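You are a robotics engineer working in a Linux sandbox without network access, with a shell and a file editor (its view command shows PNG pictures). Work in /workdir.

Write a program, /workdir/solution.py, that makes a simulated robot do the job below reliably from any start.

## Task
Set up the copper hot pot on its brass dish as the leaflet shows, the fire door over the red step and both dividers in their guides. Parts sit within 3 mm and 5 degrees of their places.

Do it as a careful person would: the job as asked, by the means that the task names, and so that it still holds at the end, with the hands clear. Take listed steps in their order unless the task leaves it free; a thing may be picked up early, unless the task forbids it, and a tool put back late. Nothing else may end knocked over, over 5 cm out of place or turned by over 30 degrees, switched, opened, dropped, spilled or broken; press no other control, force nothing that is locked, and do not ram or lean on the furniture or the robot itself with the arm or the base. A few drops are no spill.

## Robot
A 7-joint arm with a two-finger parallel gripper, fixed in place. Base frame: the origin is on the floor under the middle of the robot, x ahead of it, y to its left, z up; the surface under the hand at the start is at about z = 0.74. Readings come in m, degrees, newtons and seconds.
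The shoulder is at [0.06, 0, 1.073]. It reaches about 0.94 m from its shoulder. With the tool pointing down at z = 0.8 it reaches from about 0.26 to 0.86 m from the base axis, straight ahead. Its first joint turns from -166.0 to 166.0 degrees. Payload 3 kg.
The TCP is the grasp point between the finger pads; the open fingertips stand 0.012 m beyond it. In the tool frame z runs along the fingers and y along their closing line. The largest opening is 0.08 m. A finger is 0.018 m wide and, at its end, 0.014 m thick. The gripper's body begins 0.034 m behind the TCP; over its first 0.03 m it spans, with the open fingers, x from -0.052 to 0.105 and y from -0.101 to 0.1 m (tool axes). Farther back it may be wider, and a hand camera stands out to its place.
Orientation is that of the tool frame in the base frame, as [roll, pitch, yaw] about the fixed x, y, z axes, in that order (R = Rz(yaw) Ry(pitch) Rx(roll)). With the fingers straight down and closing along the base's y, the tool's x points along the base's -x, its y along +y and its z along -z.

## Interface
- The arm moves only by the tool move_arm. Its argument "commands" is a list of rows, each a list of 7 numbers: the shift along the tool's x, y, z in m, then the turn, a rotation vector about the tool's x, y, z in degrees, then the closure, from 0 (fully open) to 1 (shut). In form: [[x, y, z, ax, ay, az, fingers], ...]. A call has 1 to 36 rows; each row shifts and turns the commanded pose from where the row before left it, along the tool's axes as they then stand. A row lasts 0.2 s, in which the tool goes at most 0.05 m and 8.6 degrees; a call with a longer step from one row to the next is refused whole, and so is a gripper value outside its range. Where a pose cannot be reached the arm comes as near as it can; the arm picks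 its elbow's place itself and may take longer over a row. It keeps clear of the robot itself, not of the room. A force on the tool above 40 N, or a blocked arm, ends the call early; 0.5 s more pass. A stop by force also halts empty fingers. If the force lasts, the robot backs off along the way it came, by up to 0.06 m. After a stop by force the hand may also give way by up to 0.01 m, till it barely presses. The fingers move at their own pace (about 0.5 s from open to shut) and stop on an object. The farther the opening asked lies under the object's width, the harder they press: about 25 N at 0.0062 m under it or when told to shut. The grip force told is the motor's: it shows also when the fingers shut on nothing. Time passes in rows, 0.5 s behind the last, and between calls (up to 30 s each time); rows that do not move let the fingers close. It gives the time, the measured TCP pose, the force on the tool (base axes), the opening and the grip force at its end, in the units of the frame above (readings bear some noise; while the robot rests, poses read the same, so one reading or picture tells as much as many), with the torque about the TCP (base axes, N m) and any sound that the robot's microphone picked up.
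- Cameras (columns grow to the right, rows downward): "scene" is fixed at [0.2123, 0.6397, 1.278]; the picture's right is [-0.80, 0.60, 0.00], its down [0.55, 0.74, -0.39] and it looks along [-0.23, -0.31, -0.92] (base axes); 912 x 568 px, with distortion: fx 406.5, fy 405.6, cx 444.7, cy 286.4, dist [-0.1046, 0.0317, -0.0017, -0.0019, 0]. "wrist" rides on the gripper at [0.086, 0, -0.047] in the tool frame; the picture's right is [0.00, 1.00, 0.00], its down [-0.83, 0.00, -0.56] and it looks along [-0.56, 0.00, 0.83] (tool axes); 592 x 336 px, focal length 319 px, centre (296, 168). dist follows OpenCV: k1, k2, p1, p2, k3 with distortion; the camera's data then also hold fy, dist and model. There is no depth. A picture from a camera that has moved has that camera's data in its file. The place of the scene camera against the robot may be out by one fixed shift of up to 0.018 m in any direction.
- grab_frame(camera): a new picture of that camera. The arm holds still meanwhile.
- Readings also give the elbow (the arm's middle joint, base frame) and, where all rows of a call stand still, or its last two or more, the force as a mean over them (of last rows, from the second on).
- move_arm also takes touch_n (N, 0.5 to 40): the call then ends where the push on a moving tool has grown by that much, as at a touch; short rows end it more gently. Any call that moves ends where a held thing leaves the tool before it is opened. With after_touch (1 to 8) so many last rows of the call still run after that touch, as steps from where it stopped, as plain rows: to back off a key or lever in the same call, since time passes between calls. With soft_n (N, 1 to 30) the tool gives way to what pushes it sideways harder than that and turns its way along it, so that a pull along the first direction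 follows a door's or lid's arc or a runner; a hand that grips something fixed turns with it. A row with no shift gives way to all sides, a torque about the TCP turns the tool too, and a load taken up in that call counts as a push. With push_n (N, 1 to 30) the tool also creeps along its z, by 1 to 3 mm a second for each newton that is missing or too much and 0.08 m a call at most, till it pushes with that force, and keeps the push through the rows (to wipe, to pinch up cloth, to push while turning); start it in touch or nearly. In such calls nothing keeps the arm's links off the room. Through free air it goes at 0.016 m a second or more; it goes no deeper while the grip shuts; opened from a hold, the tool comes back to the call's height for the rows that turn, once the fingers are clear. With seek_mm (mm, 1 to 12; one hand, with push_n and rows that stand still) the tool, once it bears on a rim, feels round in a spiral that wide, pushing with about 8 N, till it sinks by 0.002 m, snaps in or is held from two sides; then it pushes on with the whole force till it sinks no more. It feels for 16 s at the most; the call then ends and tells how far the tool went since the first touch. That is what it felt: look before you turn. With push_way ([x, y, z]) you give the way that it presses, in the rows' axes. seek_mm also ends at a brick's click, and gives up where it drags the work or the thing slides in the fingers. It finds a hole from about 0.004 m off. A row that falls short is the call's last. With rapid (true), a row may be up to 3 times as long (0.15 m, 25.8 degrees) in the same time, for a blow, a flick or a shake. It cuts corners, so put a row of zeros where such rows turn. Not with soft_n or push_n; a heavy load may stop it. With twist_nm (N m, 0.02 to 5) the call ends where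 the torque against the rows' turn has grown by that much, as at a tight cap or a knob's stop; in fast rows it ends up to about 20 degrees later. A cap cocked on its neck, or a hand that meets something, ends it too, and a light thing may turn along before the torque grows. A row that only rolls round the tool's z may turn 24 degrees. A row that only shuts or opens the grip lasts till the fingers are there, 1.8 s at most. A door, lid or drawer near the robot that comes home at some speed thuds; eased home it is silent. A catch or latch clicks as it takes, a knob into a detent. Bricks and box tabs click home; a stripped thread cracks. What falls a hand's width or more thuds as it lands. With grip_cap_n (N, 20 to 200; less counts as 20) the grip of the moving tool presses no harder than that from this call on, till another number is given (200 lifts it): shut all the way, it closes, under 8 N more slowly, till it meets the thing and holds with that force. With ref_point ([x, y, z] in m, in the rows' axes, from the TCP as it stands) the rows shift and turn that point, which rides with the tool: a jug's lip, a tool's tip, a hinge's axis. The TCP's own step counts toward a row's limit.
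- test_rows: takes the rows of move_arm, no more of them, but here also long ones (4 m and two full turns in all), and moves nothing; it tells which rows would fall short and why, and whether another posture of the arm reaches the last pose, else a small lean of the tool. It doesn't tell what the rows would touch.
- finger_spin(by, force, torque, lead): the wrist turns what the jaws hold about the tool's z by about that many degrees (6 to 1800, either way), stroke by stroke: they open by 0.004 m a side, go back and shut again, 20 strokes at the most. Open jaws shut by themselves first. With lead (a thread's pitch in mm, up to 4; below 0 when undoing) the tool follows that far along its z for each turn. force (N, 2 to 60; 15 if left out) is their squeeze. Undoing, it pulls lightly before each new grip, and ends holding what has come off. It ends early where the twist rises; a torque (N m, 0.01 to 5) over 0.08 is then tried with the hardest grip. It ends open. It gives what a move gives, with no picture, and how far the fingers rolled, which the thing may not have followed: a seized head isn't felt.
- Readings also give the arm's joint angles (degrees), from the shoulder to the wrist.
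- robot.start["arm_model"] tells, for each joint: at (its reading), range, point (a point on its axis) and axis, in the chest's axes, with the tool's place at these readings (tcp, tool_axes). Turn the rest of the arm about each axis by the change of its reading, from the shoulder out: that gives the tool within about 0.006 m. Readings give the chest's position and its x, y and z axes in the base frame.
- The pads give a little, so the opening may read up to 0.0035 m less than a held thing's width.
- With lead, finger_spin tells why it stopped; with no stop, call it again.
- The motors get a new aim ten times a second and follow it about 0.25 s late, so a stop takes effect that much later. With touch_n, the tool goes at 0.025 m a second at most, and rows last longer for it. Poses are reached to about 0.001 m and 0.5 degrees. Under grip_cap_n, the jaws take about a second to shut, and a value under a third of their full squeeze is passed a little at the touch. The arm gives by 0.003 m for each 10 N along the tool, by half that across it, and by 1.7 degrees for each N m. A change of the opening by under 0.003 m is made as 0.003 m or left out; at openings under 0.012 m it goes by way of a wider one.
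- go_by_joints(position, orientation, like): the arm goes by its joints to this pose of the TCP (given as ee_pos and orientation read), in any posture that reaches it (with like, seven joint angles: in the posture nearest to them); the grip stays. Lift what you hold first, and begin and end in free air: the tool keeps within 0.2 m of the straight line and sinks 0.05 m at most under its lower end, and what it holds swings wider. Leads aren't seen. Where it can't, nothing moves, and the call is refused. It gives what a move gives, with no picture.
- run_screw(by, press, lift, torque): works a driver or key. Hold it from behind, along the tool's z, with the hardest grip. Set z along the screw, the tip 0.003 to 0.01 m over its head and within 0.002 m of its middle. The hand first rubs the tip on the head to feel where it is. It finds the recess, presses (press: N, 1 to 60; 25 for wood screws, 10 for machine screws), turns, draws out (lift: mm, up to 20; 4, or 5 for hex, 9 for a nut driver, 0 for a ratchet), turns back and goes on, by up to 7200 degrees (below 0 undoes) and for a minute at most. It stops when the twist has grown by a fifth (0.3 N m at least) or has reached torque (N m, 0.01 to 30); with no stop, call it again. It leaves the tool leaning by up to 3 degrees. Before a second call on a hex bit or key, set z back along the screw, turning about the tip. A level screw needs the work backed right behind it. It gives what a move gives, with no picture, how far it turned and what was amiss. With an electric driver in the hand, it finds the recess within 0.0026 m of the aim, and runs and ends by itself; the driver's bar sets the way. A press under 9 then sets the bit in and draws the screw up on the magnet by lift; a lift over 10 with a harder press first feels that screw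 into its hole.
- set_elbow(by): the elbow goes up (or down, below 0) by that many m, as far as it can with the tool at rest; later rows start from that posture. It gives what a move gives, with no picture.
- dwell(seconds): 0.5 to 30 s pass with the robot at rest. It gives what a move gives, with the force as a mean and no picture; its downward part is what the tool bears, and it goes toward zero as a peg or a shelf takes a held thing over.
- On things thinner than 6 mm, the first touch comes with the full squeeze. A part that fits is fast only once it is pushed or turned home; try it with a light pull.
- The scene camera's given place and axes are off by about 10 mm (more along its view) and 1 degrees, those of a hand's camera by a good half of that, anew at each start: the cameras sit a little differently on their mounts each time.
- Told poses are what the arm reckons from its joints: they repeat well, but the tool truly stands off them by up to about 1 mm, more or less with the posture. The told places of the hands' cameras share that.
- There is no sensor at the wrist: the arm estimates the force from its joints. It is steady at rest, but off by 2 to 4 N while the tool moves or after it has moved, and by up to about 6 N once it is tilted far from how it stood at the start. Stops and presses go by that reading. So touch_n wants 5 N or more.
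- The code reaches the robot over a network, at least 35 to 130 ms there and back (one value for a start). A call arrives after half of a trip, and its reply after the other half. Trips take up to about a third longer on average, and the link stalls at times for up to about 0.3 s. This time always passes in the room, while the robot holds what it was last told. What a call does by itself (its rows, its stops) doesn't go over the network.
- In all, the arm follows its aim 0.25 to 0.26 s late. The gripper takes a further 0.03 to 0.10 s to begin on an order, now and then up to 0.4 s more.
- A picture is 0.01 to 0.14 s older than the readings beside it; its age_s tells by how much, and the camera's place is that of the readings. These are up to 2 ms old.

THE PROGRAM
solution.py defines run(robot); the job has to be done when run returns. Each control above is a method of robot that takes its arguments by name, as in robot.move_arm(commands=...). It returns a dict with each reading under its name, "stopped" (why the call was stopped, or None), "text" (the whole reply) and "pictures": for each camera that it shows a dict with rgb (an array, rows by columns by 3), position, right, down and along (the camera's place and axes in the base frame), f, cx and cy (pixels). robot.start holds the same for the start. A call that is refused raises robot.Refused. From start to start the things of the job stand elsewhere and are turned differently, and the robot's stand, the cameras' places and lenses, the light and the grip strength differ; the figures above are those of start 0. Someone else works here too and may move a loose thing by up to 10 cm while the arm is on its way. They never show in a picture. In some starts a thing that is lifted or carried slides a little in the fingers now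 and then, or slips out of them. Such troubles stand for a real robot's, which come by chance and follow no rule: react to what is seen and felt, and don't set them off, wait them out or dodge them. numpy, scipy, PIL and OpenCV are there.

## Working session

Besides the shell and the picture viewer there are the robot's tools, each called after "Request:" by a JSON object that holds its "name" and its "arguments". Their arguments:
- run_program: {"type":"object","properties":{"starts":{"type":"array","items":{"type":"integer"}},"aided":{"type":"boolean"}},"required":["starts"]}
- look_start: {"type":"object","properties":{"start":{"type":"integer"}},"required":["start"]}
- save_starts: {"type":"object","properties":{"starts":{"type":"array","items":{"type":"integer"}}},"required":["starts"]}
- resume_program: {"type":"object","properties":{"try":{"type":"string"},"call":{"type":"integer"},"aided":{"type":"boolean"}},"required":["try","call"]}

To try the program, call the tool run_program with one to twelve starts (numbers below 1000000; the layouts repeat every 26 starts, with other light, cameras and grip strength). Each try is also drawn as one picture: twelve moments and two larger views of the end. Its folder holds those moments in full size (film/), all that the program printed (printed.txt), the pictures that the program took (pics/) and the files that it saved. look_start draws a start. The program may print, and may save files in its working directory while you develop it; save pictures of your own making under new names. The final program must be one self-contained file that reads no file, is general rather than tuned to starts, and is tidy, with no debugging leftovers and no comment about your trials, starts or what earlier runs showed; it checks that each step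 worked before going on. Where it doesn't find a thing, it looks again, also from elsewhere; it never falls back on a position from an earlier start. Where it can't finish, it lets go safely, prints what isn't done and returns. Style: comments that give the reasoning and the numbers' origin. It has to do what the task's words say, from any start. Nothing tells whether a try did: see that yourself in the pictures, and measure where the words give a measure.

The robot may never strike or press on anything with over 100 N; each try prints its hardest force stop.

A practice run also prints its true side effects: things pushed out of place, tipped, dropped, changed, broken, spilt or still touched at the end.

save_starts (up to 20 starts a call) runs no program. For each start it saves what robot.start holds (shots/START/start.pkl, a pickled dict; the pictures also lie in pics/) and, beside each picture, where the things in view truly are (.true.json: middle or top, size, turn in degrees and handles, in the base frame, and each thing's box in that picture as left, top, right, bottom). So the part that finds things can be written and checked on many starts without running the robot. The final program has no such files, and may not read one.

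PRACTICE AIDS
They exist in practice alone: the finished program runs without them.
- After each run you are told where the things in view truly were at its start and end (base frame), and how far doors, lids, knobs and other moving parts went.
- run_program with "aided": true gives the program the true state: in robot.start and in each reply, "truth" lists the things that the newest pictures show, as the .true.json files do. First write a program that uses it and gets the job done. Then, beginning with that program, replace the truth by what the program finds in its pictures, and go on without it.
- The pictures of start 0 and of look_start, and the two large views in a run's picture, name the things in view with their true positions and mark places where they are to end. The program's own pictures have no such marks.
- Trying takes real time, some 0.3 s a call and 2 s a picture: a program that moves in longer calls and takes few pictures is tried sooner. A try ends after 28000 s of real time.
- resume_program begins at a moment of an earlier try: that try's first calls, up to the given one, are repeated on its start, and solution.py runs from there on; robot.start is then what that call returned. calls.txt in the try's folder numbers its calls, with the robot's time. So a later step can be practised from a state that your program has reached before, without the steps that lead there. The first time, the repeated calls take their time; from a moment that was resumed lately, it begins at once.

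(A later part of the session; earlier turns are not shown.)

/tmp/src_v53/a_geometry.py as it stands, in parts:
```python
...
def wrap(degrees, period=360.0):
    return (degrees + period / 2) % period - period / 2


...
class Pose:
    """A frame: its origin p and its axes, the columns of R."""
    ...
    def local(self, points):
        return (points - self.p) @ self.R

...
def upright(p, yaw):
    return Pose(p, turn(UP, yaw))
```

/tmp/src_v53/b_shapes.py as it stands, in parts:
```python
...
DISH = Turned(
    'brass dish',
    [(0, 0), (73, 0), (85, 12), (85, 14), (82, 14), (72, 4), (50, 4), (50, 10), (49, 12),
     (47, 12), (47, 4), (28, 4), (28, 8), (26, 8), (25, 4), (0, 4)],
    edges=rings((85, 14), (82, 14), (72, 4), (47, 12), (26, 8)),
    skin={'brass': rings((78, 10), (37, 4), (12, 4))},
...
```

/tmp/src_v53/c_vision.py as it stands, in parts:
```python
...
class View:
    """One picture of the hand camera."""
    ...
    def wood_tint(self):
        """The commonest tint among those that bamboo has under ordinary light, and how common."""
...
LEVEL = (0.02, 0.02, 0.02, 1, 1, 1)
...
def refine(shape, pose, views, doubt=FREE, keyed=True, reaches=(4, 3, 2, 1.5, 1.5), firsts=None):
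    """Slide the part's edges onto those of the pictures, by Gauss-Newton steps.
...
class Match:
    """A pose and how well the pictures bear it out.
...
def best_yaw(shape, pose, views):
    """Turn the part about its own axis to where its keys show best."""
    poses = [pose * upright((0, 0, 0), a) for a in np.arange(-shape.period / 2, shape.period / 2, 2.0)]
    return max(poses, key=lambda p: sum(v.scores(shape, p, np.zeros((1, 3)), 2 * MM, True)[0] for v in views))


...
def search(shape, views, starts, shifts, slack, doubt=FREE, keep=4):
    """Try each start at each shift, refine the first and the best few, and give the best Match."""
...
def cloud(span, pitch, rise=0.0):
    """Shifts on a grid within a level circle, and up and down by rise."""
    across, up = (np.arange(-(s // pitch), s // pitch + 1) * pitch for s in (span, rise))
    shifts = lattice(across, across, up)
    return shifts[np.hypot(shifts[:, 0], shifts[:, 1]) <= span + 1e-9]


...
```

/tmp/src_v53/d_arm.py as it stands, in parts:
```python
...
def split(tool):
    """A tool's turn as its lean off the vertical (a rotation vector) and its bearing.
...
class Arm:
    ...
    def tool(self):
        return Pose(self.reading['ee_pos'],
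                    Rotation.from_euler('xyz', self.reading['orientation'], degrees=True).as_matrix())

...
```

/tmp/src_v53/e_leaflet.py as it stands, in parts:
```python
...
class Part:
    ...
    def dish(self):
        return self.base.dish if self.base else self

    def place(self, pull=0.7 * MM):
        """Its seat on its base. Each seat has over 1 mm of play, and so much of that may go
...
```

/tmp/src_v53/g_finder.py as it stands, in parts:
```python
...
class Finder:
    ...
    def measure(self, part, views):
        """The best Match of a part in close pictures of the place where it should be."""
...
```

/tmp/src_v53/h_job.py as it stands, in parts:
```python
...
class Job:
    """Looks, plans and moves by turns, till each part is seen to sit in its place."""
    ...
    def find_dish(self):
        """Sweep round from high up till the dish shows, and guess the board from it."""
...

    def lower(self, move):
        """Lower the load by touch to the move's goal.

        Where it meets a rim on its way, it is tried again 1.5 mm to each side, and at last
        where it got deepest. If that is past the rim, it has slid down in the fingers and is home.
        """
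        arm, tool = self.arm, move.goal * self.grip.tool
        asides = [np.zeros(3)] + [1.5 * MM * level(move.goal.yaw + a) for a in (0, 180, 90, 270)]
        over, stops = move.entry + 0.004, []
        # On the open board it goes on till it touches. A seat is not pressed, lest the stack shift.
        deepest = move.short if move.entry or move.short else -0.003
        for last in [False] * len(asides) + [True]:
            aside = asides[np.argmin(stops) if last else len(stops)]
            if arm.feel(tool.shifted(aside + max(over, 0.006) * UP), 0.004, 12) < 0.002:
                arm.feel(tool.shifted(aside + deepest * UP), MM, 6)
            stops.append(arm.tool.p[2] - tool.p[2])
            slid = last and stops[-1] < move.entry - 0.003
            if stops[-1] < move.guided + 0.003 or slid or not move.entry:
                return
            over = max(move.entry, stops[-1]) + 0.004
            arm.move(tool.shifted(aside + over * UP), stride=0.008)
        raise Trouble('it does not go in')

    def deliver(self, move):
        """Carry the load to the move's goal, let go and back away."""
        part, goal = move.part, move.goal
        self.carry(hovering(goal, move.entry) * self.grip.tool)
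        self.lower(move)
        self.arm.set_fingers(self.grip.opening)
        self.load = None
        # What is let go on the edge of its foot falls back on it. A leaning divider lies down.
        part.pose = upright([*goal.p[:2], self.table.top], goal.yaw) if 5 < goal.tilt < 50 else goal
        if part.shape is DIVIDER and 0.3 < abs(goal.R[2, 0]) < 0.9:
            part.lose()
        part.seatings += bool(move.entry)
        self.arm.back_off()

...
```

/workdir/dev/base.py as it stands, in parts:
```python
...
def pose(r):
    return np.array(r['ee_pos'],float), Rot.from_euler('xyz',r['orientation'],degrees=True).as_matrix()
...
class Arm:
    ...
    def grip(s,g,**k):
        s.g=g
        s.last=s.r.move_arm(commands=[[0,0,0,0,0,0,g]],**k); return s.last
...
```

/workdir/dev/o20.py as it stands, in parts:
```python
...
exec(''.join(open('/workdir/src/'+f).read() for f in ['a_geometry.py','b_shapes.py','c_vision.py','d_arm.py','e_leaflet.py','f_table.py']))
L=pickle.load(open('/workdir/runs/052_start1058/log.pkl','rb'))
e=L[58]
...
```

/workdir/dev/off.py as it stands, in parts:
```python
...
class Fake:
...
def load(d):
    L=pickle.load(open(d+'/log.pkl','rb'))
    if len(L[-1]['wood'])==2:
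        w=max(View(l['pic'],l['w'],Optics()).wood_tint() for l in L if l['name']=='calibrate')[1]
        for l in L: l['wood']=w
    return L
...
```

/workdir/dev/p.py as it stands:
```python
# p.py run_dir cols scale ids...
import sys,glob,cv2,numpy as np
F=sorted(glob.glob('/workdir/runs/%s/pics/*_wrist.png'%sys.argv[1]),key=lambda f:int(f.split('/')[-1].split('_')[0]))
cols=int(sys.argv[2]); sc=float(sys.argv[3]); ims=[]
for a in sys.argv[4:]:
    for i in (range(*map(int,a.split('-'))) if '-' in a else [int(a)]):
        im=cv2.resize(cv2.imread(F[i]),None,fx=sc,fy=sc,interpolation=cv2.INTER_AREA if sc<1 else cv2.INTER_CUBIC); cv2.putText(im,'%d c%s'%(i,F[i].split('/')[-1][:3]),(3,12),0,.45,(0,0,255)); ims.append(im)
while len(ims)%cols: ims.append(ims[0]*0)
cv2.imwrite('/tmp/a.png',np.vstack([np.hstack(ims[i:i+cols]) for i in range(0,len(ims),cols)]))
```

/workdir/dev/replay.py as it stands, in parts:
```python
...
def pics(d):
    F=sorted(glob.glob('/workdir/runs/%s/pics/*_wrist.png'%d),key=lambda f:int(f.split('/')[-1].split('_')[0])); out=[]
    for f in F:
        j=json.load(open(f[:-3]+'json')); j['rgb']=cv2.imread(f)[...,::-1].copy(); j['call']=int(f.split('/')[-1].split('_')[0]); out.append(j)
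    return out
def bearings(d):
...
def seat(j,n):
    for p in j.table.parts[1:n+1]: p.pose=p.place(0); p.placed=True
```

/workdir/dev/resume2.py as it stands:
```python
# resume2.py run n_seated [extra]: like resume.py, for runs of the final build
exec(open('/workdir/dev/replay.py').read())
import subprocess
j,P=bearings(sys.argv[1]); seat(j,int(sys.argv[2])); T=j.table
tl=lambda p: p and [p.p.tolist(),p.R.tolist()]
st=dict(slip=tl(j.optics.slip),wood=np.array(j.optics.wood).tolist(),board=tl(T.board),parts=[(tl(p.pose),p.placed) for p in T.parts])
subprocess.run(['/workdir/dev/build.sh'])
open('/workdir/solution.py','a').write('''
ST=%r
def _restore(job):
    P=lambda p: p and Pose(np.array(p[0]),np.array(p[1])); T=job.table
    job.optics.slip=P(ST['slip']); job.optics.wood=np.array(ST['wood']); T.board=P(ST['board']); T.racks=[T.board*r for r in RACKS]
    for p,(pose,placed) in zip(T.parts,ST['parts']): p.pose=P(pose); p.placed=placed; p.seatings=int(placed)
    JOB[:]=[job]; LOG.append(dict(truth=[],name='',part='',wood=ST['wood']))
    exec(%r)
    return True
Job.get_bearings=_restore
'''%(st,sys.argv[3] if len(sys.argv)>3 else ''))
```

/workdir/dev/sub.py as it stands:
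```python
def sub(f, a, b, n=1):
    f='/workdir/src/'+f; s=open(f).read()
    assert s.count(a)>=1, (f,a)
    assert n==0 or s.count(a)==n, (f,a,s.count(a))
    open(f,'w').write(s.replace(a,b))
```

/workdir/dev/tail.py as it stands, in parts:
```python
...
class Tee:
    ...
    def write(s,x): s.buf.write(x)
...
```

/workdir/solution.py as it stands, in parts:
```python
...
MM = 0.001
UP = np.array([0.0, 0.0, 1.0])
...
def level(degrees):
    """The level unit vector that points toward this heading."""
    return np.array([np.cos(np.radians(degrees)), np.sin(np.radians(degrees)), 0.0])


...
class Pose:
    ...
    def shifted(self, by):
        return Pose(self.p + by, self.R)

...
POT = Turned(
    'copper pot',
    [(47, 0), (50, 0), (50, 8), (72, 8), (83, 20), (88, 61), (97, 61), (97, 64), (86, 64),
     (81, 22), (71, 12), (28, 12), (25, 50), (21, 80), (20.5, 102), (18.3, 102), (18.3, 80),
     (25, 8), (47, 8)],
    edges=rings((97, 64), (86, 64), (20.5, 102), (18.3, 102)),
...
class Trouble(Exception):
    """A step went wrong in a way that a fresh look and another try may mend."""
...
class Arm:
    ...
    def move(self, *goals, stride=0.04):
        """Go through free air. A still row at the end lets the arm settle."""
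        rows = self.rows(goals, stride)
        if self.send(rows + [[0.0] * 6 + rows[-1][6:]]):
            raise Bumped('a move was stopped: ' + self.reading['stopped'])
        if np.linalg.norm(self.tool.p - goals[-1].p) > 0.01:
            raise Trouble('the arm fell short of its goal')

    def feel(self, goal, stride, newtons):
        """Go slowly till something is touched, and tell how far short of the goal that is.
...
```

View /tmp/a.png

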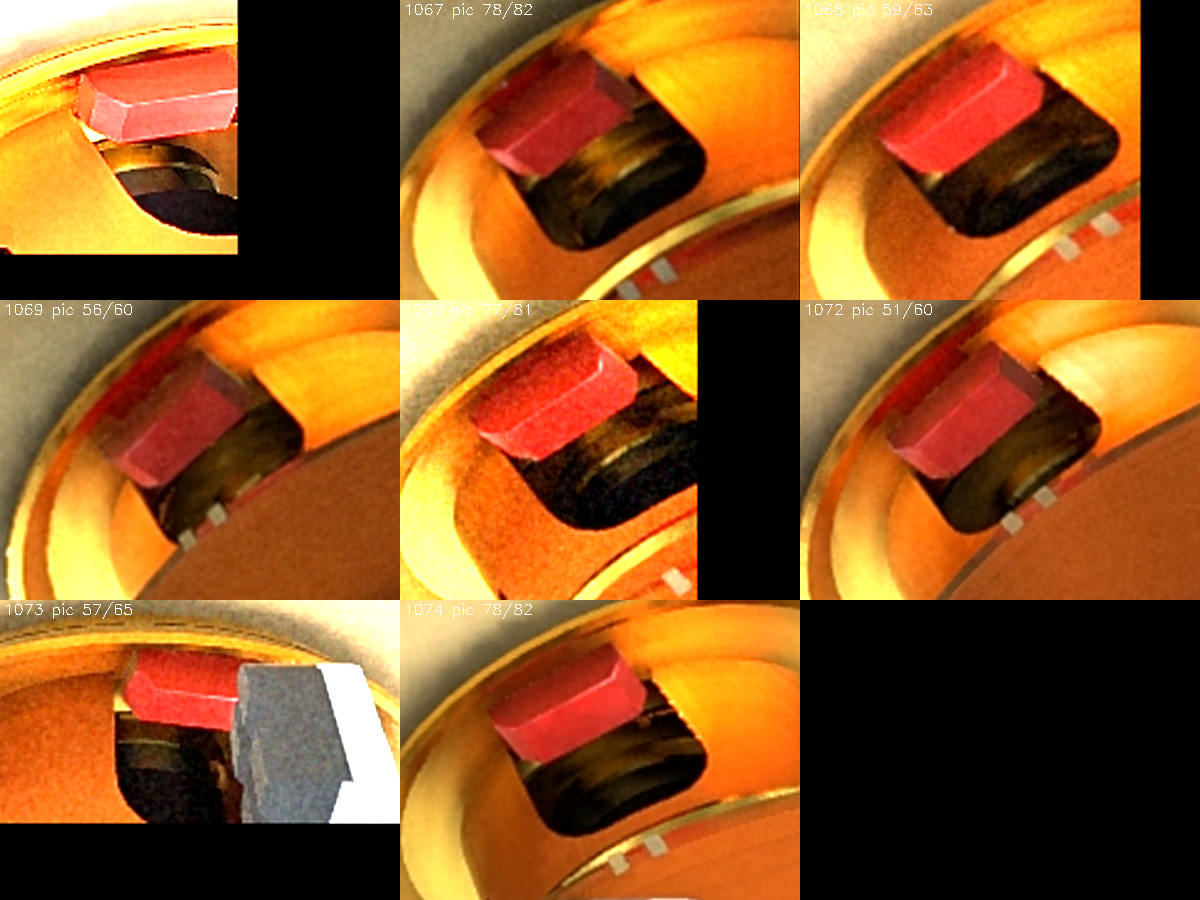

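```bash
cd /workdir && cat > dev/door2.py <<'E'
exec(open('/workdir/dev/replay.py').read())
for a in sys.argv[2:]:
    s,v,pairs=a.split(':'); x,y,yaw=map(float,v.split(',')); d='%s_start%s'%(sys.argv[1],s)
    j,P=bearings(d); T=j.table; D=upright([x,y,.752],yaw)
    V=[View(p,.08,j.optics) for p in P]; print(s,'slip',j.optics.slip.p*1000,'dish est',D.local(T.dish.pose.p)*1000)
    T.dish.pose=D
    for p,i in zip(T.parts[1:8],map(int,pairs.split(','))):
        nominal=upright(D.p,yaw)*Pose(sum(q.seat.p for q in [p,p.base,p.base.base,p.base.base and p.base.base.base] if q))
        p.pose=nominal
        for i in ([i,int(pairs.split(',')[-1])] if p is T.parts[6] else [i]):
            m=j.finder.measure(p,V[i:i+2]); p.pose=m.pose; p.placed=True
            print('   %-14s #%d vs true dish %s  vs base %s tilt %.1f yaw %+.1f e%.2f'%(p.name,i,1000*(nominal.local(p.middle)-p.shape.middle),1000*(p.place(0).local(p.middle)-p.shape.middle),p.pose.tilt,wrap(p.pose.yaw-yaw,p.shape.period or 360),m.edges),flush=True)
E
(timeout 560 python3 dev/door2.py 053 1066:.212,.72,0:13,18,23,28,33,38,43 1067:.482,.536,-45:15,24,29,34,44,49,65  > /tmp/d1.txt 2>&1 &); timeout 560 python3 dev/door2.py 053 1068:.588,.43,-45:13,18,23,28,33,38,43 1073:.262,.67,0:13,18,23,28,33,38,43 1074:.262,.72,0:13,18,23,28,33,38,43 > /tmp/d2.txt 2>&1; cat /tmp/d1.txt /tmp/d2.txt
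```

```text
1066 slip [ 5.8 -4.1 -3. ] dish est [-0.7 -0.   0.3]
   fuel holder    #13 vs true dish [-1.7 -0.5 -0.6]  vs base [-1.7 -0.5 -0.6] tilt 0.9 yaw -0.0 e0.73
   fuel block     #18 vs true dish [-1.8  1.5 -0.6]  vs base [-0.1  1.8 -0. ] tilt 0.7 yaw +0.0 e0.85
   burner ring    #23 vs true dish [-1.2  0.6 -1. ]  vs base [ 0.5  0.9 -0.4] tilt 0.0 yaw +0.0 e0.67
   fire stand     #28 vs true dish [-1.5  0.4 -0.6]  vs base [-1.5  0.4 -0.6] tilt 0.7 yaw -0.3 e0.62
   copper pot     #33 vs true dish [-1.5 -0.3 -0.2]  vs base [ 0.  -1.1  0.4] tilt 0.1 yaw -0.3 e0.79
   broth divider  #38 vs true dish [-0.2  1.5 -1. ]  vs base [ 1.6  1.7 -0.8] tilt 0.3 yaw -0.4 e0.72
   broth divider  #43 vs true dish [-1.2  1.  -1.2]  vs base [ 0.6  1.2 -1. ] tilt 0.3 yaw -0.6 e0.74
   broth divider  #43 vs true dish [-0.8  0.2 -1. ]  vs base [ 0.4  0.4 -0.7] tilt 0.1 yaw -0.8 e0.82
1067 slip [ 8.7 -2.  -6. ] dish est [ 5.6 -1.5  2. ]
   fuel holder    #15 vs true dish [ 2.9  0.1 -0. ]  vs base [ 2.9  0.1 -0. ] tilt 1.3 yaw +0.0 e0.63
   fuel block     #24 vs true dish [ 2.9  0.5 -0.5]  vs base [-0.3  0.5 -0.4] tilt 0.7 yaw -0.0 e0.73
   burner ring    #29 vs true dish [ 3.7 -0.1 -1. ]  vs base [ 0.5 -0.2 -0.9] tilt 0.6 yaw +45.0 e0.52
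   fire stand     #34 vs true dish [ 2.8  0.2 -0.5]  vs base [ 2.8  0.2 -0.5] tilt 0.2 yaw -0.9 e0.62
   copper pot     #44 vs true dish [ 3.1  0.5 -0.5]  vs base [ 0.1  0.2 -0. ] tilt 0.3 yaw -0.9 e0.74
   broth divider  #49 vs true dish [ 3.  -2.3 -0.4]  vs base [ 0.6 -2.9  0.1] tilt 0.4 yaw -0.9 e0.63
   broth divider  #65 vs true dish [ 1.1 -0.6 -0.8]  vs base [-1.3 -1.2 -0.3] tilt 0.9 yaw -2.3 e0.71
   broth divider  #65 vs true dish [ 5.2  1.3 -0.5]  vs base [ 1.   0.8 -0.1] tilt 0.5 yaw -1.4 e0.69
1068 slip [-6.5  1.6  0.6] dish est [0.4 0.1 0.2]
   fuel holder    #13 vs true dish [ 0.7 -0.2 -0.4]  vs base [ 0.7 -0.2 -0.4] tilt 1.0 yaw -0.0 e0.67
   fuel block     #18 vs true dish [ 2.4 -1.2 -0.1]  vs base [ 1.8 -1.2  0.3] tilt 0.9 yaw +45.0 e0.77
   burner ring    #23 vs true dish [ 2.  -0.9 -0.9]  vs base [ 1.4 -0.9 -0.5] tilt 0.3 yaw +0.0 e0.48
   fire stand     #28 vs true dish [-0.1  0.1 -0.5]  vs base [-0.1  0.1 -0.5] tilt 0.2 yaw -0.2 e0.53
   copper pot     #33 vs true dish [ 0.2  0.4 -0.4]  vs base [0.3 0.2 0.2] tilt 0.1 yaw +2.1 e0.70
   broth divider  #38 vs true dish [ 1.7 -2.2 -0.5]  vs base [-0.4 -2.7 -0.1] tilt 0.4 yaw +0.3 e0.64
   broth divider  #43 vs true dish [ 2.  -0.9 -1. ]  vs base [-0.2 -1.4 -0.6] tilt 0.9 yaw +0.4 e0.65
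   broth divider  #43 vs true dish [-0.1  0.3 -0.7]  vs base [ 1.7 -0.2 -0.4] tilt 0.2 yaw +0.6 e0.65
1073 slip [-1.3  0.2 -8.8] dish est [ 0.9  0.3 -0.4]
   fuel holder    #13 vs true dish [ 1.4 -0.8 -1. ]  vs base [ 1.4 -0.8 -1. ] tilt 0.8 yaw +0.0 e0.70
   fuel block     #18 vs true dish [-0.7  0.1 -0.6]  vs base [-2.   0.8  0.3] tilt 0.4 yaw +0.0 e0.81
   burner ring    #23 vs true dish [ 2.   0.1 -1.2]  vs base [ 0.6  0.8 -0.2] tilt 0.2 yaw +0.0 e0.59
   fire stand     #28 vs true dish [ 1.2  0.5 -0.7]  vs base [ 1.2  0.5 -0.7] tilt 0.0 yaw -2.0 e0.66
   copper pot     #33 vs true dish [ 1.   1.6 -1.1]  vs base [-0.2  1.1 -0.4] tilt 0.1 yaw -2.1 e0.80
   broth divider  #38 vs true dish [-0.1  1.3 -0.6]  vs base [ 0.9 -0.4  0.5] tilt 0.2 yaw -2.1 e0.68
   broth divider  #43 vs true dish [-0.7  1.1 -1.1]  vs base [ 0.3 -0.6  0. ] tilt 0.4 yaw -2.8 e0.80
   broth divider  #43 vs true dish [ 3.4  0.1 -1. ]  vs base [ 0.4 -1.5  0.1] tilt 0.2 yaw -2.4 e0.77
1074 slip [-4.  -0.1 -4. ] dish est [ 0.9 -0.1 -0.3]
   fuel holder    #13 vs true dish [ 1.3  0.3 -0.9]  vs base [ 1.3  0.3 -0.9] tilt 0.6 yaw +0.0 e0.72
   fuel block     #18 vs true dish [ 0.8 -0.1 -0.6]  vs base [-0.4 -0.5  0.3] tilt 0.8 yaw -0.0 e0.86
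   burner ring    #23 vs true dish [ 0.3  1.  -0.9]  vs base [-1.   0.6 -0. ] tilt 0.5 yaw -0.0 e0.58
   fire stand     #28 vs true dish [ 1.7 -0.1 -0.8]  vs base [ 1.7 -0.1 -0.8] tilt 0.2 yaw +1.4 e0.64
   copper pot     #33 vs true dish [ 2.1  0.7 -1.2]  vs base [ 0.5  0.7 -0.3] tilt 0.1 yaw +1.8 e0.75
   broth divider  #38 vs true dish [ 3.6  2.1 -1. ]  vs base [-0.1  1.4  0.2] tilt 0.1 yaw +1.4 e0.72
   broth divider  #43 vs true dish [ 3.5  3.4 -0.9]  vs base [-0.3  2.6  0.2] tilt 1.5 yaw +1.8 e0.65
   broth divider  #43 vs true dish [-0.1  0.7 -1. ]  vs base [-0.5 -0.   0.2] tilt 0.2 yaw +1.4 e0.77
```

```bash
cd /workdir && cat dev/seats.py; ls -d runs/*/log.pkl | sed 's/runs\///; s/\/log.pkl//' | tr '\n' ' '
```

```text
import sys,glob,re
for d in sorted(glob.glob('/workdir/runs/%s_start*'%sys.argv[1])):
    T=open(d+'/full.txt').read().split('\n'); o=[]
    for i,l in enumerate(T):
        if l.startswith(('   off place','NOT SEATED')):
            name=T[i-1][12:25].strip(); v=[float(x) for x in re.findall(r'-?\d+\.\d*',l.split(']')[0])]
            yaw=re.search(r'yaw (-?[\d.]+)',T[i-1])
            o.append('%s%s %.1f%s'%('!' if l[0]=='N' else '',name.split()[1][:3],(v[0]**2+v[1]**2+v[2]**2)**.5,'/%.0f'%((float(yaw.group(1))+22.5)%45-22.5) if yaw else ''))
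    print(d[-4:],' '.join(o))
005_start25 006_start25 007_start20 009_start13 010_start20 011_start26 011_start27 011_start28 011_start29 011_start30 011_start31 011_start32 011_start33 011_start34 011_start35 011_start36 011_start37 012_start38 012_start40 012_start41 012_start42 012_start43 012_start44 012_start45 012_start47 012_start48 012_start49 012_start50 012_start51 013_start39 013_start46 014_start62 014_start65 014_start70 015_start62 015_start70 015_start72 015_start98 016_start107 016_start124 017_start133 017_start150 018_start159 018_start176 019_start160 019_start161 019_start165 019_start166 020_start201 020_start202 020_start203 020_start204 026_start1001 026_start1002 026_start1003 026_start1004 026_start1005 026_start1006 027_start205 027_start206 027_start207 027_start208 028_start1007 028_start1008 028_start1009 028_start1010 028_start1011 028_start1012 028_start1013 028_start1014 029_start209 029_start210 029_start211 029_start212 029_start213 029_start214 030_start1015 030_start1016 030_start1017 030_start1018 030_start1019 030_start1020 031_start1021 031_start1022 031_start1023 031_start1024 032_start1025 032_start1026 032_start1027 032_start1028 032_start1029 032_start1030 032_start1031 032_start1048 033_start1048 034_start1048 036_start1026 039_start1043 048_start1044 052_start1058 052_start216 052_start217 
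```

```bash
cd /workdir && cat > dev/divtrue.py <<'E'
import pickle,glob,sys,numpy as np
np.set_printoptions(precision=1,suppress=True)
R=lambda a: np.array([[np.cos(a),-np.sin(a)],[np.sin(a),np.cos(a)]])
A=[];B=[]
for d in sorted(glob.glob('/workdir/runs/*/log.pkl')):
    n=int(d.split('/')[-2][:3])
    if n<int(sys.argv[1]): continue
    L=pickle.load(open(d,'rb')); dish=None; row=None
    for e in L:
        t=e['truth'] or []
        dish=next((x for x in t if x['name']=='brass dish'),dish)
        pot=next((x for x in t if x['name']=='copper pot' and x['centre'][2]>.85),None)
        dv=[x for x in t if x['name']=='broth divider' and .84<x['centre'][2]<.85]
        if pot and len(dv)==2 and dish: row=pot,dv,dish
    if not row: continue
    pot,dv,dish=row; o=d.split('/')[-2]
    dy=np.radians(dish['yaw']); py=np.radians((pot['yaw']-dish['yaw']+90)%180-90)
    for x in sorted(dv,key=lambda x:((np.array(x['centre'][:2])-dish['centre'][:2])@R(dy))[1]):
        a=(np.array(x['centre'][:2])-pot['centre'][:2])@R(dy+py)*1000; b=(np.array(x['centre'][:2])-dish['centre'][:2])@R(dy)*1000
        s=np.sign(a[1]); a[1]-=54*s; b[1]-=54*s; A.append(a*s); B.append(b*s); o+='  pot %s dish %s'%(a,b)
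    print(o,'potyaw %.0f'%np.degrees(py),((np.array(pot['centre'][:2])-dish['centre'][:2])@R(dy))*1000)
A,B=np.array(A),np.array(B); print(len(A),A.mean(0),A.std(0),np.sort(np.linalg.norm(A,axis=1))[-8:],np.sort(np.linalg.norm(B,axis=1))[-12:])
E
python3 dev/divtrue.py 13
```

```text
013_start39  pot [0. 0.] dish [-1.  0.]  pot [1. 1.] dish [0. 1.] potyaw 0 [-1.  0.]
013_start46  pot [ 0.7 -0.4] dish [0.  1.7]  pot [0.  1.2] dish [-0.7  3.3] potyaw 0 [-0.7  2.1]
014_start65  pot [0. 1.] dish [-1.  0.]  pot [0. 1.] dish [-1.  0.] potyaw 0 [-1. -1.]
015_start62  pot [ 0.7 -0.4] dish [1.4 0.3]  pot [-0.7 -1. ] dish [-0.  -0.3] potyaw 0 [0.7 0.7]
015_start70  pot [-0.9  0. ] dish [0. 1.]  pot [ 0.9 -2. ] dish [ 0. -1.] potyaw 1 [0. 1.]
015_start98  pot [0.2 1. ] dish [-2.1  2.4]  pot [-0.2  0.5] dish [-0.7  1.9] potyaw -1 [-1.4  1.4]
018_start159  pot [ 0. -0.] dish [1. 1.]  pot [-1. -0.] dish [0. 1.] potyaw 0 [1. 1.]
018_start176  pot [0.7 1. ] dish [1.4 0.3]  pot [0.7 1.9] dish [1.4 1.2] potyaw 0 [ 0.7 -0.7]
019_start166  pot [ 0.2 -0.5] dish [1.4 0.3]  pot [0.5 1.2] dish [-2.1  1.9] potyaw 2 [-0.7  0.7]
020_start201  pot [-0.6  1.5] dish [-4.2  1.7]  pot [1.1 0.7] dish [4.9 0.4] potyaw -4 [0. 0.]
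020_start202  pot [0.5 0.2] dish [0.  0.3]  pot [0.2 0.5] dish [-2.1  0.4] potyaw 1 [-1.4  0. ]
020_start203  pot [0.5 0.2] dish [1.4 0.3]  pot [ 0.9 -0.3] dish [ 0.  -0.3] potyaw 1 [0. 0.]
020_start204  pot [-0.   0.3] dish [1.4 0.3]  pot [0.7 1.9] dish [2.1 1.9] potyaw 0 [ 1.4 -0. ]
027_start205  pot [-0.9  0. ] dish [ 0. -1.]  pot [-0.1  0. ] dish [-1. -1.] potyaw 1 [ 0. -1.]
027_start206  pot [ 0.5 -1.2] dish [ 0.7 -1.9]  pot [ 0.2 -1. ] dish [-1.4 -1.7] potyaw 1 [-0.7 -0.7]
029_start209  pot [0.9 0.3] dish [0.  0.3]  pot [ 0.5 -0.2] dish [ 1.4 -0.3] potyaw -1 [0. 0.]
029_start210  pot [0.  0.3] dish [0.7 2.4]  pot [0.7 0.4] dish [1.4 2.6] potyaw 0 [0.7 2.1]
029_start212  pot [-0.7  1. ] dish [1.4 0.3]  pot [1.4 1.2] dish [3.5 0.4] potyaw 0 [ 2.1 -0.7]
029_start213  pot [-1.  0.] dish [-1.  1.]  pot [0. 0.] dish [0. 1.] potyaw 0 [0. 1.]
029_start214  pot [-0.1 -0. ] dish [-1. -1.]  pot [0.1 1. ] dish [3. 0.] potyaw -2 [ 1. -1.]
033_start1048  pot [0.1 1. ] dish [ 3. -1.]  pot [-0.1  0. ] dish [-1. -2.] potyaw 2 [ 1. -2.]
036_start1026  pot [ 0.3 -1.9] dish [ 0.  -1.2]  pot [-0.2 -1. ] dish [ 1.4 -0.3] potyaw -1 [0.7 0.7]
039_start1043  pot [ 0.1 -1. ] dish [ 3. -1.]  pot [-0.1  0. ] dish [-1. -0.] potyaw 2 [1. 0.]
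048_start1044  pot [0.  1.7] dish [0.7 2.4]  pot [-0.7  0.4] dish [0.  1.2] potyaw 0 [0.7 0.7]
052_start216  pot [1.2 1.9] dish [3. 2.]  pot [-0.1  1. ] dish [-2.  1.] potyaw 2 [0. 0.]
052_start217  pot [ 1. -2.] dish [-1. -1.]  pot [ 0.1 -1. ] dish [2. 0.] potyaw -2 [0. 1.]
52 [0.1 0.1] [0.6 1. ] [1.7 1.8 1.9 2.  2.  2.2 2.2 2.3] [2.8 2.8 2.9 3.  3.2 3.2 3.2 3.4 3.6 3.6 4.6 5. ]
```

```bash
cd /workdir && python3 - <<'E'
import glob,re,numpy as np,collections
E=collections.defaultdict(list)
for f in sorted(glob.glob('runs/*/full.txt')):
    if int(f[5:8])<13: continue
    T=open(f).read().split('\n')
    for i,l in enumerate(T):
        m=re.match(r'\s+(locate|calib)\s+(copper pot|fire stand|brass dish)\s+err \[(.*?)\] tilt ([\d.]+)/(\d+) yaw (-?[\d.]+)/(-?[\d.]+)',l)
        if m and int(m[5])<4:
            on=T[i+1].startswith(('   off place','NOT SEATED'))
            E[m[2],on].append((float(m[6])-float(m[7])+90)%180-90)
for k,v in E.items(): v=np.array(v); print(k,len(v),'mean %.2f sd %.2f'%(v.mean(),v.std()),np.round(np.sort(v)[[0,1,2,-3,-2,-1]],1))
E
grep -l "does not go in" runs/*/printed.txt | while read f; do echo $f $(grep "does not go in" $f | tr '\n' ';'); done | tail -20
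for s in 1070 1071; do ls runs/053_start$s/pics/*_wrist.png | sed 's/.*\///; s/_wrist.png//' | tr '\n' ' ' | cut -c1-330; echo; done; python3 dev/p.py 053_start1070 5 0.45 26-56
```

```text
('brass dish', False) 34 mean 0.35 sd 0.41 [-0.5 -0.2 -0.2  1.3  1.3  1.5]
('fire stand', False) 23 mean 0.03 sd 0.93 [-1.3 -1.3 -1.3  1.1  1.5  1.5]
('fire stand', True) 26 mean -0.15 sd 0.89 [-1.8 -1.7 -1.3  1.3  1.4  1.6]
('copper pot', False) 28 mean 0.12 sd 0.52 [-1.  -0.8 -0.7  0.8  1.   1.1]
('copper pot', True) 27 mean -0.05 sd 0.63 [-1.2 -1.2 -1.1  0.8  0.8  0.9]
runs/015_start98/printed.txt fuel block: it does not go into its seat;
runs/018_start159/printed.txt flue pipe: it does not go in;
runs/018_start176/printed.txt burner ring: it does not go in;
runs/020_start202/printed.txt fuel holder: it does not go in;
runs/040_start1045/printed.txt broth divider: it does not go in;broth divider: it does not go in;broth divider: it does not go in;broth divider: it does not go in;broth divider: it does not go in;
runs/040_start1053/printed.txt copper pot: it does not go in;
runs/049_start1064/printed.txt flue pipe: it does not go in;
runs/053_start1070/printed.txt copper pot: it does not go in;
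runs/053_start1071/printed.txt copper pot: it does not go in;
000 003 006 008 011 013 016 019 021 024 027 029 032 046 049 052 054 057 070 073 075 078 080 093 096 098 100 103 117 119 122 124 126 160 162 164 167 169 171 174 186 188 190 192 195 197 199 201 204 215 218 220 222 224 236 238 241 243 245 258 260 262 264 267 280 282 284 286 288 301 303 305 308 310 321 323 326 328 330 341 343 

000 003 006 008 011 013 016 019 021 024 027 029 032 041 043 046 048 051 065 068 070 073 075 089 091 094 096 098 112 114 116 119 121 134 136 139 141 143 179 181 183 185 188 190 192 195 197 199 201 213 216 218 220 222 236 238 240 242 244 257 260 262 264 266 279 281 284 286 288 295 297 300 302 304 307 309 311 314 316 318 322 324 32
```

View /tmp/a.png

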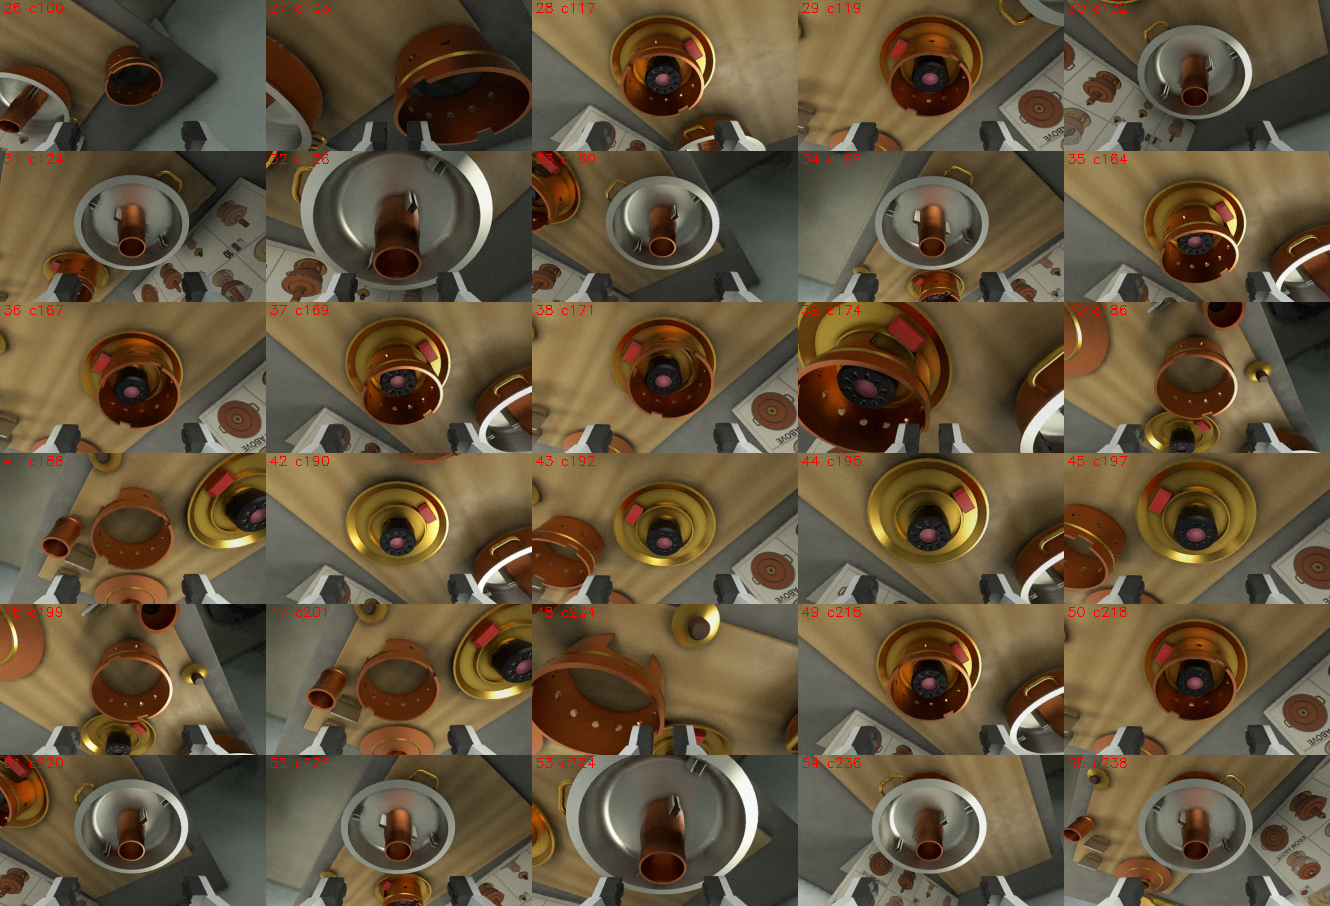

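```bash
cd /workdir && sed -n '1,200p' dev/off.py | tail -30; cat > dev/cal1.py <<'E'
exec(open('/workdir/dev/replay.py').read())
d=sys.argv[1]; P=pics(d); j=Job(Fake()); T=j.table; n=[1]; VS=[]
def picture():
    n[0]+=1; VS.append(View(P[n[0]-1],.08,j.optics)); return VS[-1]
j.picture=picture; j.look=lambda *a: picture(); j.arm.move=lambda *a,**k: None
j.robot.start=dict(j.robot.start,ee_pos=(View(P[0],.08,j.optics).tool.p).tolist())
j.find_dish(); print(T.dish.pose.p*1000,n); views=[picture() for _ in range(5)]; dish=T.dish
j.optics.wood = max(view.wood_tint() for view in views)[1]
firsts = [search(DISH, [view], [dish.pose], cloud(0.03, 0.003, 0.018), 0.003, LEVEL).pose for view in views]
firsts = [best_yaw(DISH, pose, [view]) for pose, view in zip(firsts, views)]
for f,v in zip(firsts,views): print('first',f.p*1000,'%.1f %.1f e%.2f'%(f.yaw,f.tilt,Match(DISH,f,[v]).edges))
pose=upright(firsts[0].p, firsts[0].yaw)
for k in range(3):
    pose = refine(DISH, pose, views, (0.03, 0.03, 0.03, 1e-3, 1e-3, 20), reaches=(2, 4, 3, 2, 1.5, 1.5, 1.5), firsts=firsts)
    print(pose.p*1000,'%.1f'%pose.yaw,j.optics.slip.p*1000,Rotation.from_matrix(j.optics.slip.R).as_rotvec(degrees=True),[round(Match(DISH,pose,[v]).edges,2) for v in views])
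    firsts=[search(DISH,[v],[pose],cloud(.009,.003,.006),.003,LEVEL).pose for v in views]
    print('   ',[ (f.p-pose.p)*1000 for f in firsts],[round(Match(DISH,f,[v]).edges,2) for f,v in zip(firsts,views)])
E
python3 dev/cal1.py 053_start1067; python3 dev/p.py 053_start1067 4 0.55 0-12
```

```text
    L=pickle.load(open(d+'/log.pkl','rb'))
    if len(L[-1]['wood'])==2:
        w=max(View(l['pic'],l['w'],Optics()).wood_tint() for l in L if l['name']=='calibrate')[1]
        for l in L: l['wood']=w
    return L
def job_at(l,poses=True):
    j=Job(Fake()); j.optics.slip=Pose(*l['slip']); j.optics.wood=l['wood']; j.table.board=Pose(*l['board']); j.parts=j.table.parts; j.dish=j.table.dish
    for p,(n,pose,placed) in zip(j.parts,l['parts']):
        if pose is not None and (poses or p is j.dish): p.pose=Pose(*pose); p.placed=placed
    j.table.racks=[j.table.board*r for r in RACKS]
    if l["load"]: j.load=next(p for p in j.parts if p.name==l['load'][0] and not p.pose); j.grip=Grip(Pose(*l["load"][1:]).inverse(),0.04)
    return j
def view_of(j,l):
    v=View(l['pic'],l['w'],j.optics); v.blockers=[(p.shape,p.pose) for p in j.parts if p.placed]; return v
def truth(ls,name,near):
    c=[t for l in ls for t in l['truth'] if t['name']==name]
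    return min(c,key=lambda t:np.linalg.norm(np.array(t['centre'])-near)) if c else None
def draw(view,items,sc=2,crop=None,keyed=True):
    im=cv2.resize(view.rgb[...,::-1].astype(np.uint8),None,fx=sc,fy=sc,interpolation=cv2.INTER_CUBIC if sc>=1 else cv2.INTER_AREA)
    for shape,pose in items:
        _,px,_=view.trace(shape,pose,keyed)
        for u in px: cv2.circle(im,tuple(int(round(x)) for x in (u+.5)*sc-.5),1 if sc>1.5 else 0,(0,255,0) if view.open[view.cells(u)] else (0,0,255),-1)
    if crop:
        c=(view.project(items[0][1](items[0][0].middle))*sc).astype(int); im=cv2.getRectSubPix(im,(crop,crop),(float(np.clip(c[0],0,im.shape[1])),float(np.clip(c[1],0,im.shape[0]-crop/2))))
    return im
def sheet(ims,cols,f='/tmp/a.png'):
    ims=list(ims)
    while len(ims)%cols: ims.append(ims[0]*0)
    cv2.imwrite(f,np.vstack([np.hstack(ims[i:i+cols]) for i in range(0,len(ims),cols)]))
RUNS=sorted(glob.glob('/workdir/runs/01[12]_start*'))
[491.5 534.3 753.9] [2]
first [487.3 526.7 749.9] -48.0 0.8 e0.77
first [491.9 536.5 751.4] -44.0 0.6 e0.75
first [491.9 536.4 749.5] -44.0 0.4 e0.75
first [483.3 541.7 747.8] -44.0 0.6 e0.82
first [475.5 534.  749. ] -44.0 1.0 e0.69
[483.8 534.3 752.4] -45.4 [ 8.7 -2.  -6. ] [ 0.4 -0.9  0.2] [np.float64(0.72), np.float64(0.73), np.float64(0.74), np.float64(0.78), np.float64(0.65)]
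    [array([-0.1, -0.1,  0.4]), array([-0.2,  0.1,  0. ]), array([-0.1,  0. ,  0.1]), array([ 0. ,  0.1, -0.2]), array([-0.2, -0.2, -0.5])] [np.float64(0.77), np.float64(0.76), np.float64(0.75), np.float64(0.81), np.float64(0.69)]
[483.8 534.3 752.4] -45.4 [ 8.9 -2.  -6. ] [ 0.4 -0.9  0.3] [np.float64(0.71), np.float64(0.73), np.float64(0.73), np.float64(0.78), np.float64(0.65)]
    [array([-0.1, -0.1,  0.4]), array([-0.2,  0.1,  0. ]), array([-0.1,  0. ,  0.2]), array([ 0. ,  0.1, -0.2]), array([-0.2, -0.2, -0.5])] [np.float64(0.77), np.float64(0.76), np.float64(0.75), np.float64(0.81), np.float64(0.68)]
[483.8 534.3 752.4] -45.4 [ 8.8 -2.  -6. ] [ 0.4 -0.9  0.3] [np.float64(0.71), np.float64(0.73), np.float64(0.73), np.float64(0.78), np.float64(0.65)]
    [array([-0.1, -0.1,  0.4]), array([-0.2,  0.1,  0. ]), array([-0.1,  0. ,  0.2]), array([ 0. ,  0.1, -0.2]), array([-0.2, -0.2, -0.5])] [np.float64(0.77), np.float64(0.76), np.float64(0.75), np.float64(0.81), np.float64(0.69)]
```

View /tmp/a.png

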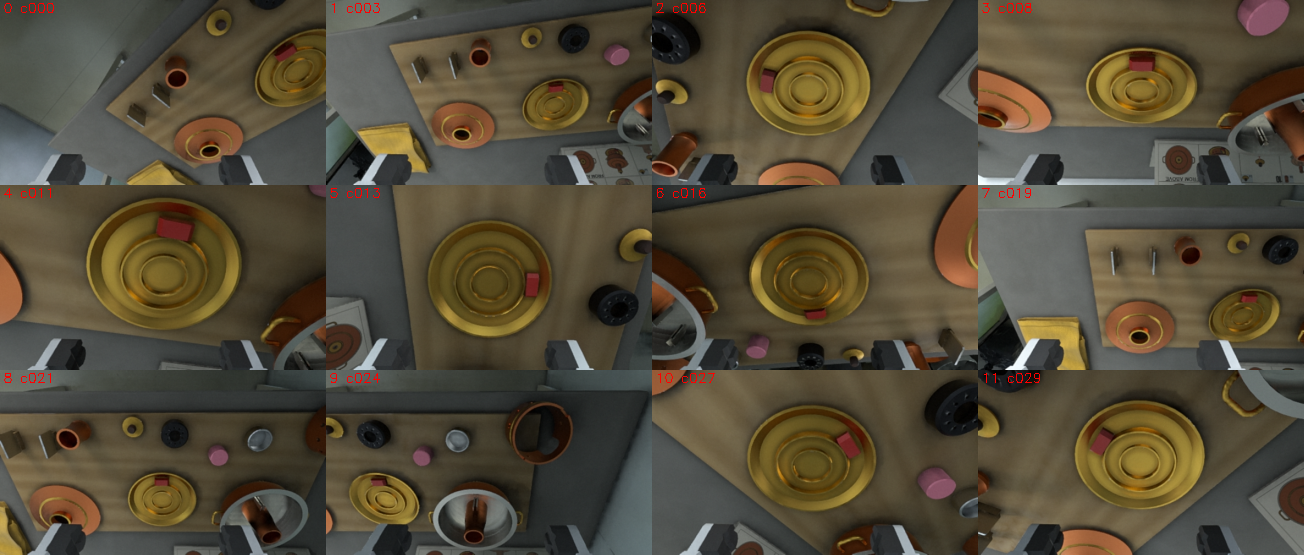

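```bash
cd /workdir && python3 - <<'E'
import pickle,glob,numpy as np
rows=[]
for d in sorted(glob.glob('/workdir/runs/*/log.pkl')):
    L=pickle.load(open(d,'rb')); dish=None; before=None; after=None; pot=None
    for e in L:
        t=e['truth'] or []
        dish=next((x for x in t if x['name']=='brass dish'),dish)
        if not dish: continue
        st=next((x for x in t if x['name']=='fire stand' and np.linalg.norm(np.array(x['centre'][:2])-dish['centre'][:2])<.005 and x['centre'][2]<.79),None)
        p=next((x for x in t if x['name']=='copper pot' and .86<x['centre'][2]<.864),None)
        pot=p or pot
        if st and not pot: before=st
        if st and pot: after=st
    if pot and before:
        w=lambda a:(a-dish['yaw']+90)%180-90
        rows.append((w(before['yaw']),w(after['yaw']) if after else np.nan,w(pot['yaw']))); 
R=np.array(rows); print(len(R)); print('stand before',R[:,0].astype(int)); print('stand after ',R[:,1]); print('pot         ',R[:,2].astype(int))
print('sd stand %.2f pot %.2f, pot-stand %.2f'%(R[:,0].std(),R[:,2].std(),(R[:,2]-R[:,0]).std()),np.sort(R[:,2]-R[:,0]), 'slope',np.polyfit(R[:,0],R[:,2],1))
E
```

```text
26
stand before [-1  0  2  1  0  1  1  1 -1  1  2  1 -1  1  0  2 -1  1  0  2  1  1 -1 -1
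  1 -2]
stand after  [-1.  0.  1.  0.  0.  0.  1.  0. -2.  1. -4.  1. -1.  0.  1.  2. -1.  0.
  0.  2.  1.  1. -2.  0.  3. -2.]
pot          [ 0  0  0  0  1 -1  0  0 -2  2 -4  1  1  0  1  1  0 -1  0  2  0  0 -2  0
  2 -2]
sd stand 1.12 pot 1.34, pot-stand 1.55 [-6. -2. -2. -2. -1. -1. -1. -1. -1. -1. -1. -1. -1.  0.  0.  0.  0.  0.
  1.  1.  1.  1.  1.  1.  1.  2.] slope [ 0.26040428 -0.14863258]
```

```bash
cd /workdir && grep grab_frame runs/053_start1070/calls.txt | sed -n '27,34p'; grep grab_frame runs/053_start1071/calls.txt | sed -n '33,40p'; sed -n '106,140p' runs/053_start1070/calls.txt | tr '\n' ';'; python3 dev/p.py 053_start1071 5 0.45 31-51
```

```text
82 188.8 s grab_frame
94 216.1 s grab_frame
96 220.4 s grab_frame
98 231.8 s grab_frame
100 236.1 s grab_frame
102 242.8 s grab_frame
132 290.6 s grab_frame
134 294.9 s grab_frame
108 246.4 s grab_frame
110 250.7 s grab_frame
112 262.1 s grab_frame
114 266.5 s grab_frame
116 273.4 s grab_frame
148 326.8 s grab_frame
150 331.1 s grab_frame
152 337.9 s grab_frame
106 250.9 s move_arm;107 254.3 s move_arm;108 255.6 s move_arm;109 256.5 s move_arm;110 257.3 s move_arm;111 259.8 s move_arm;112 260.7 s move_arm;113 261.5 s move_arm;114 263.6 s move_arm;115 264.6 s move_arm;116 265.4 s move_arm;117 267.5 s move_arm;118 268.5 s move_arm;119 269.2 s move_arm;120 271.6 s move_arm;121 272.5 s move_arm;122 273.3 s move_arm;123 275.4 s move_arm;124 276.4 s move_arm;125 278.5 s move_arm;126 282.1 s move_arm;127 283.7 s move_arm;128 284.6 s move_arm;129 286.6 s move_arm;130 288.6 s move_arm;131 290.5 s move_arm;132 290.6 s grab_frame;133 294.8 s move_arm;134 294.9 s grab_frame;135 301.6 s move_arm;136 301.7 s grab_frame;137 305.9 s move_arm;138 305.9 s grab_frame;139 314.9 s move_arm;140 314.9 s grab_frame;
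```

View /tmp/a.png

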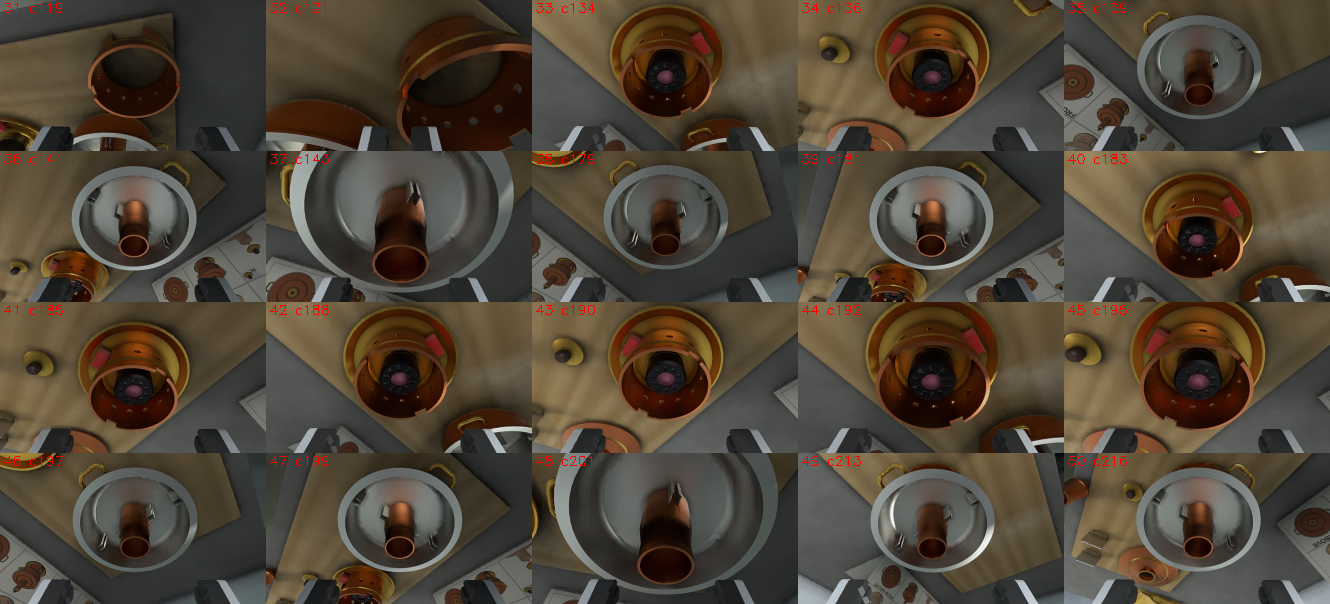

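```bash
cd /workdir && python3 - <<'E'
exec(open('dev/sub.py').read())
s=open('src/h_job.py').read()
a=s.index("    def lower(self, move):"); b=s.index("    def deliver(self, move):")
s=s[:a]+'''    def lower(self, move):
        """Lower the load by touch to the move's goal.

        Where it meets a rim on its way, it is tried again 1.5 mm to each side, and at last
        where it got deepest. If that is past the rim, it has slid down in the fingers and is home.
        """
        arm, goal = self.arm, move.goal
        # The pot's keys may have missed their notches, so it is first turned by their play of 2 degrees.
        goals = [goal * upright((0, 0, 0), a) for a in ((0, 2, -2) if move.part.shape is POT else (0,))]
        goals += [goal.shifted(1.5 * MM * level(goal.yaw + a)) for a in (0, 180, 90, 270)]
        over, stops = move.entry + 0.004, []
        # On the open board it goes on till it touches. A seat is not pressed, lest the stack shift.
        deepest = move.short if move.entry or move.short else -0.003
        for last in [False] * len(goals) + [True]:
            tool = goals[np.argmin(stops) if last else len(stops)] * self.grip.tool
            if arm.feel(tool.shifted(max(over, 0.006) * UP), 0.004, 12) < 0.002:
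                arm.feel(tool.shifted(deepest * UP), MM, 6)
            stops.append(arm.tool.p[2] - tool.p[2])
            slid = last and stops[-1] < move.entry - 0.003
            if stops[-1] < move.guided + 0.003 or slid or not move.entry:
                return
            over = max(move.entry, stops[-1]) + 0.004
            arm.move(tool.shifted(over * UP), stride=0.008)
        raise Trouble('it does not go in')

'''+s[b:]
open('src/h_job.py','w').write(s)
E
python3 dev/lint.py; python3 dev/resume2.py 053_start1070 4 "T.parts[4].placed=False; del T.parts[6:]; print('stand',T.parts[4].pose.yaw)"; sed -i 's/if l and (not l.startswith((.  .,.==.,.survey.)) or/if l and (True or/' solution.py; grep -n "True or" solution.py | head -2
```

```text
unused []
2241 solution.py
2240:    print('\n'.join([l[:150] for l in txt.split('\n') if l and (True or 'STOP' in l or 'File' in l)][:30]))
```

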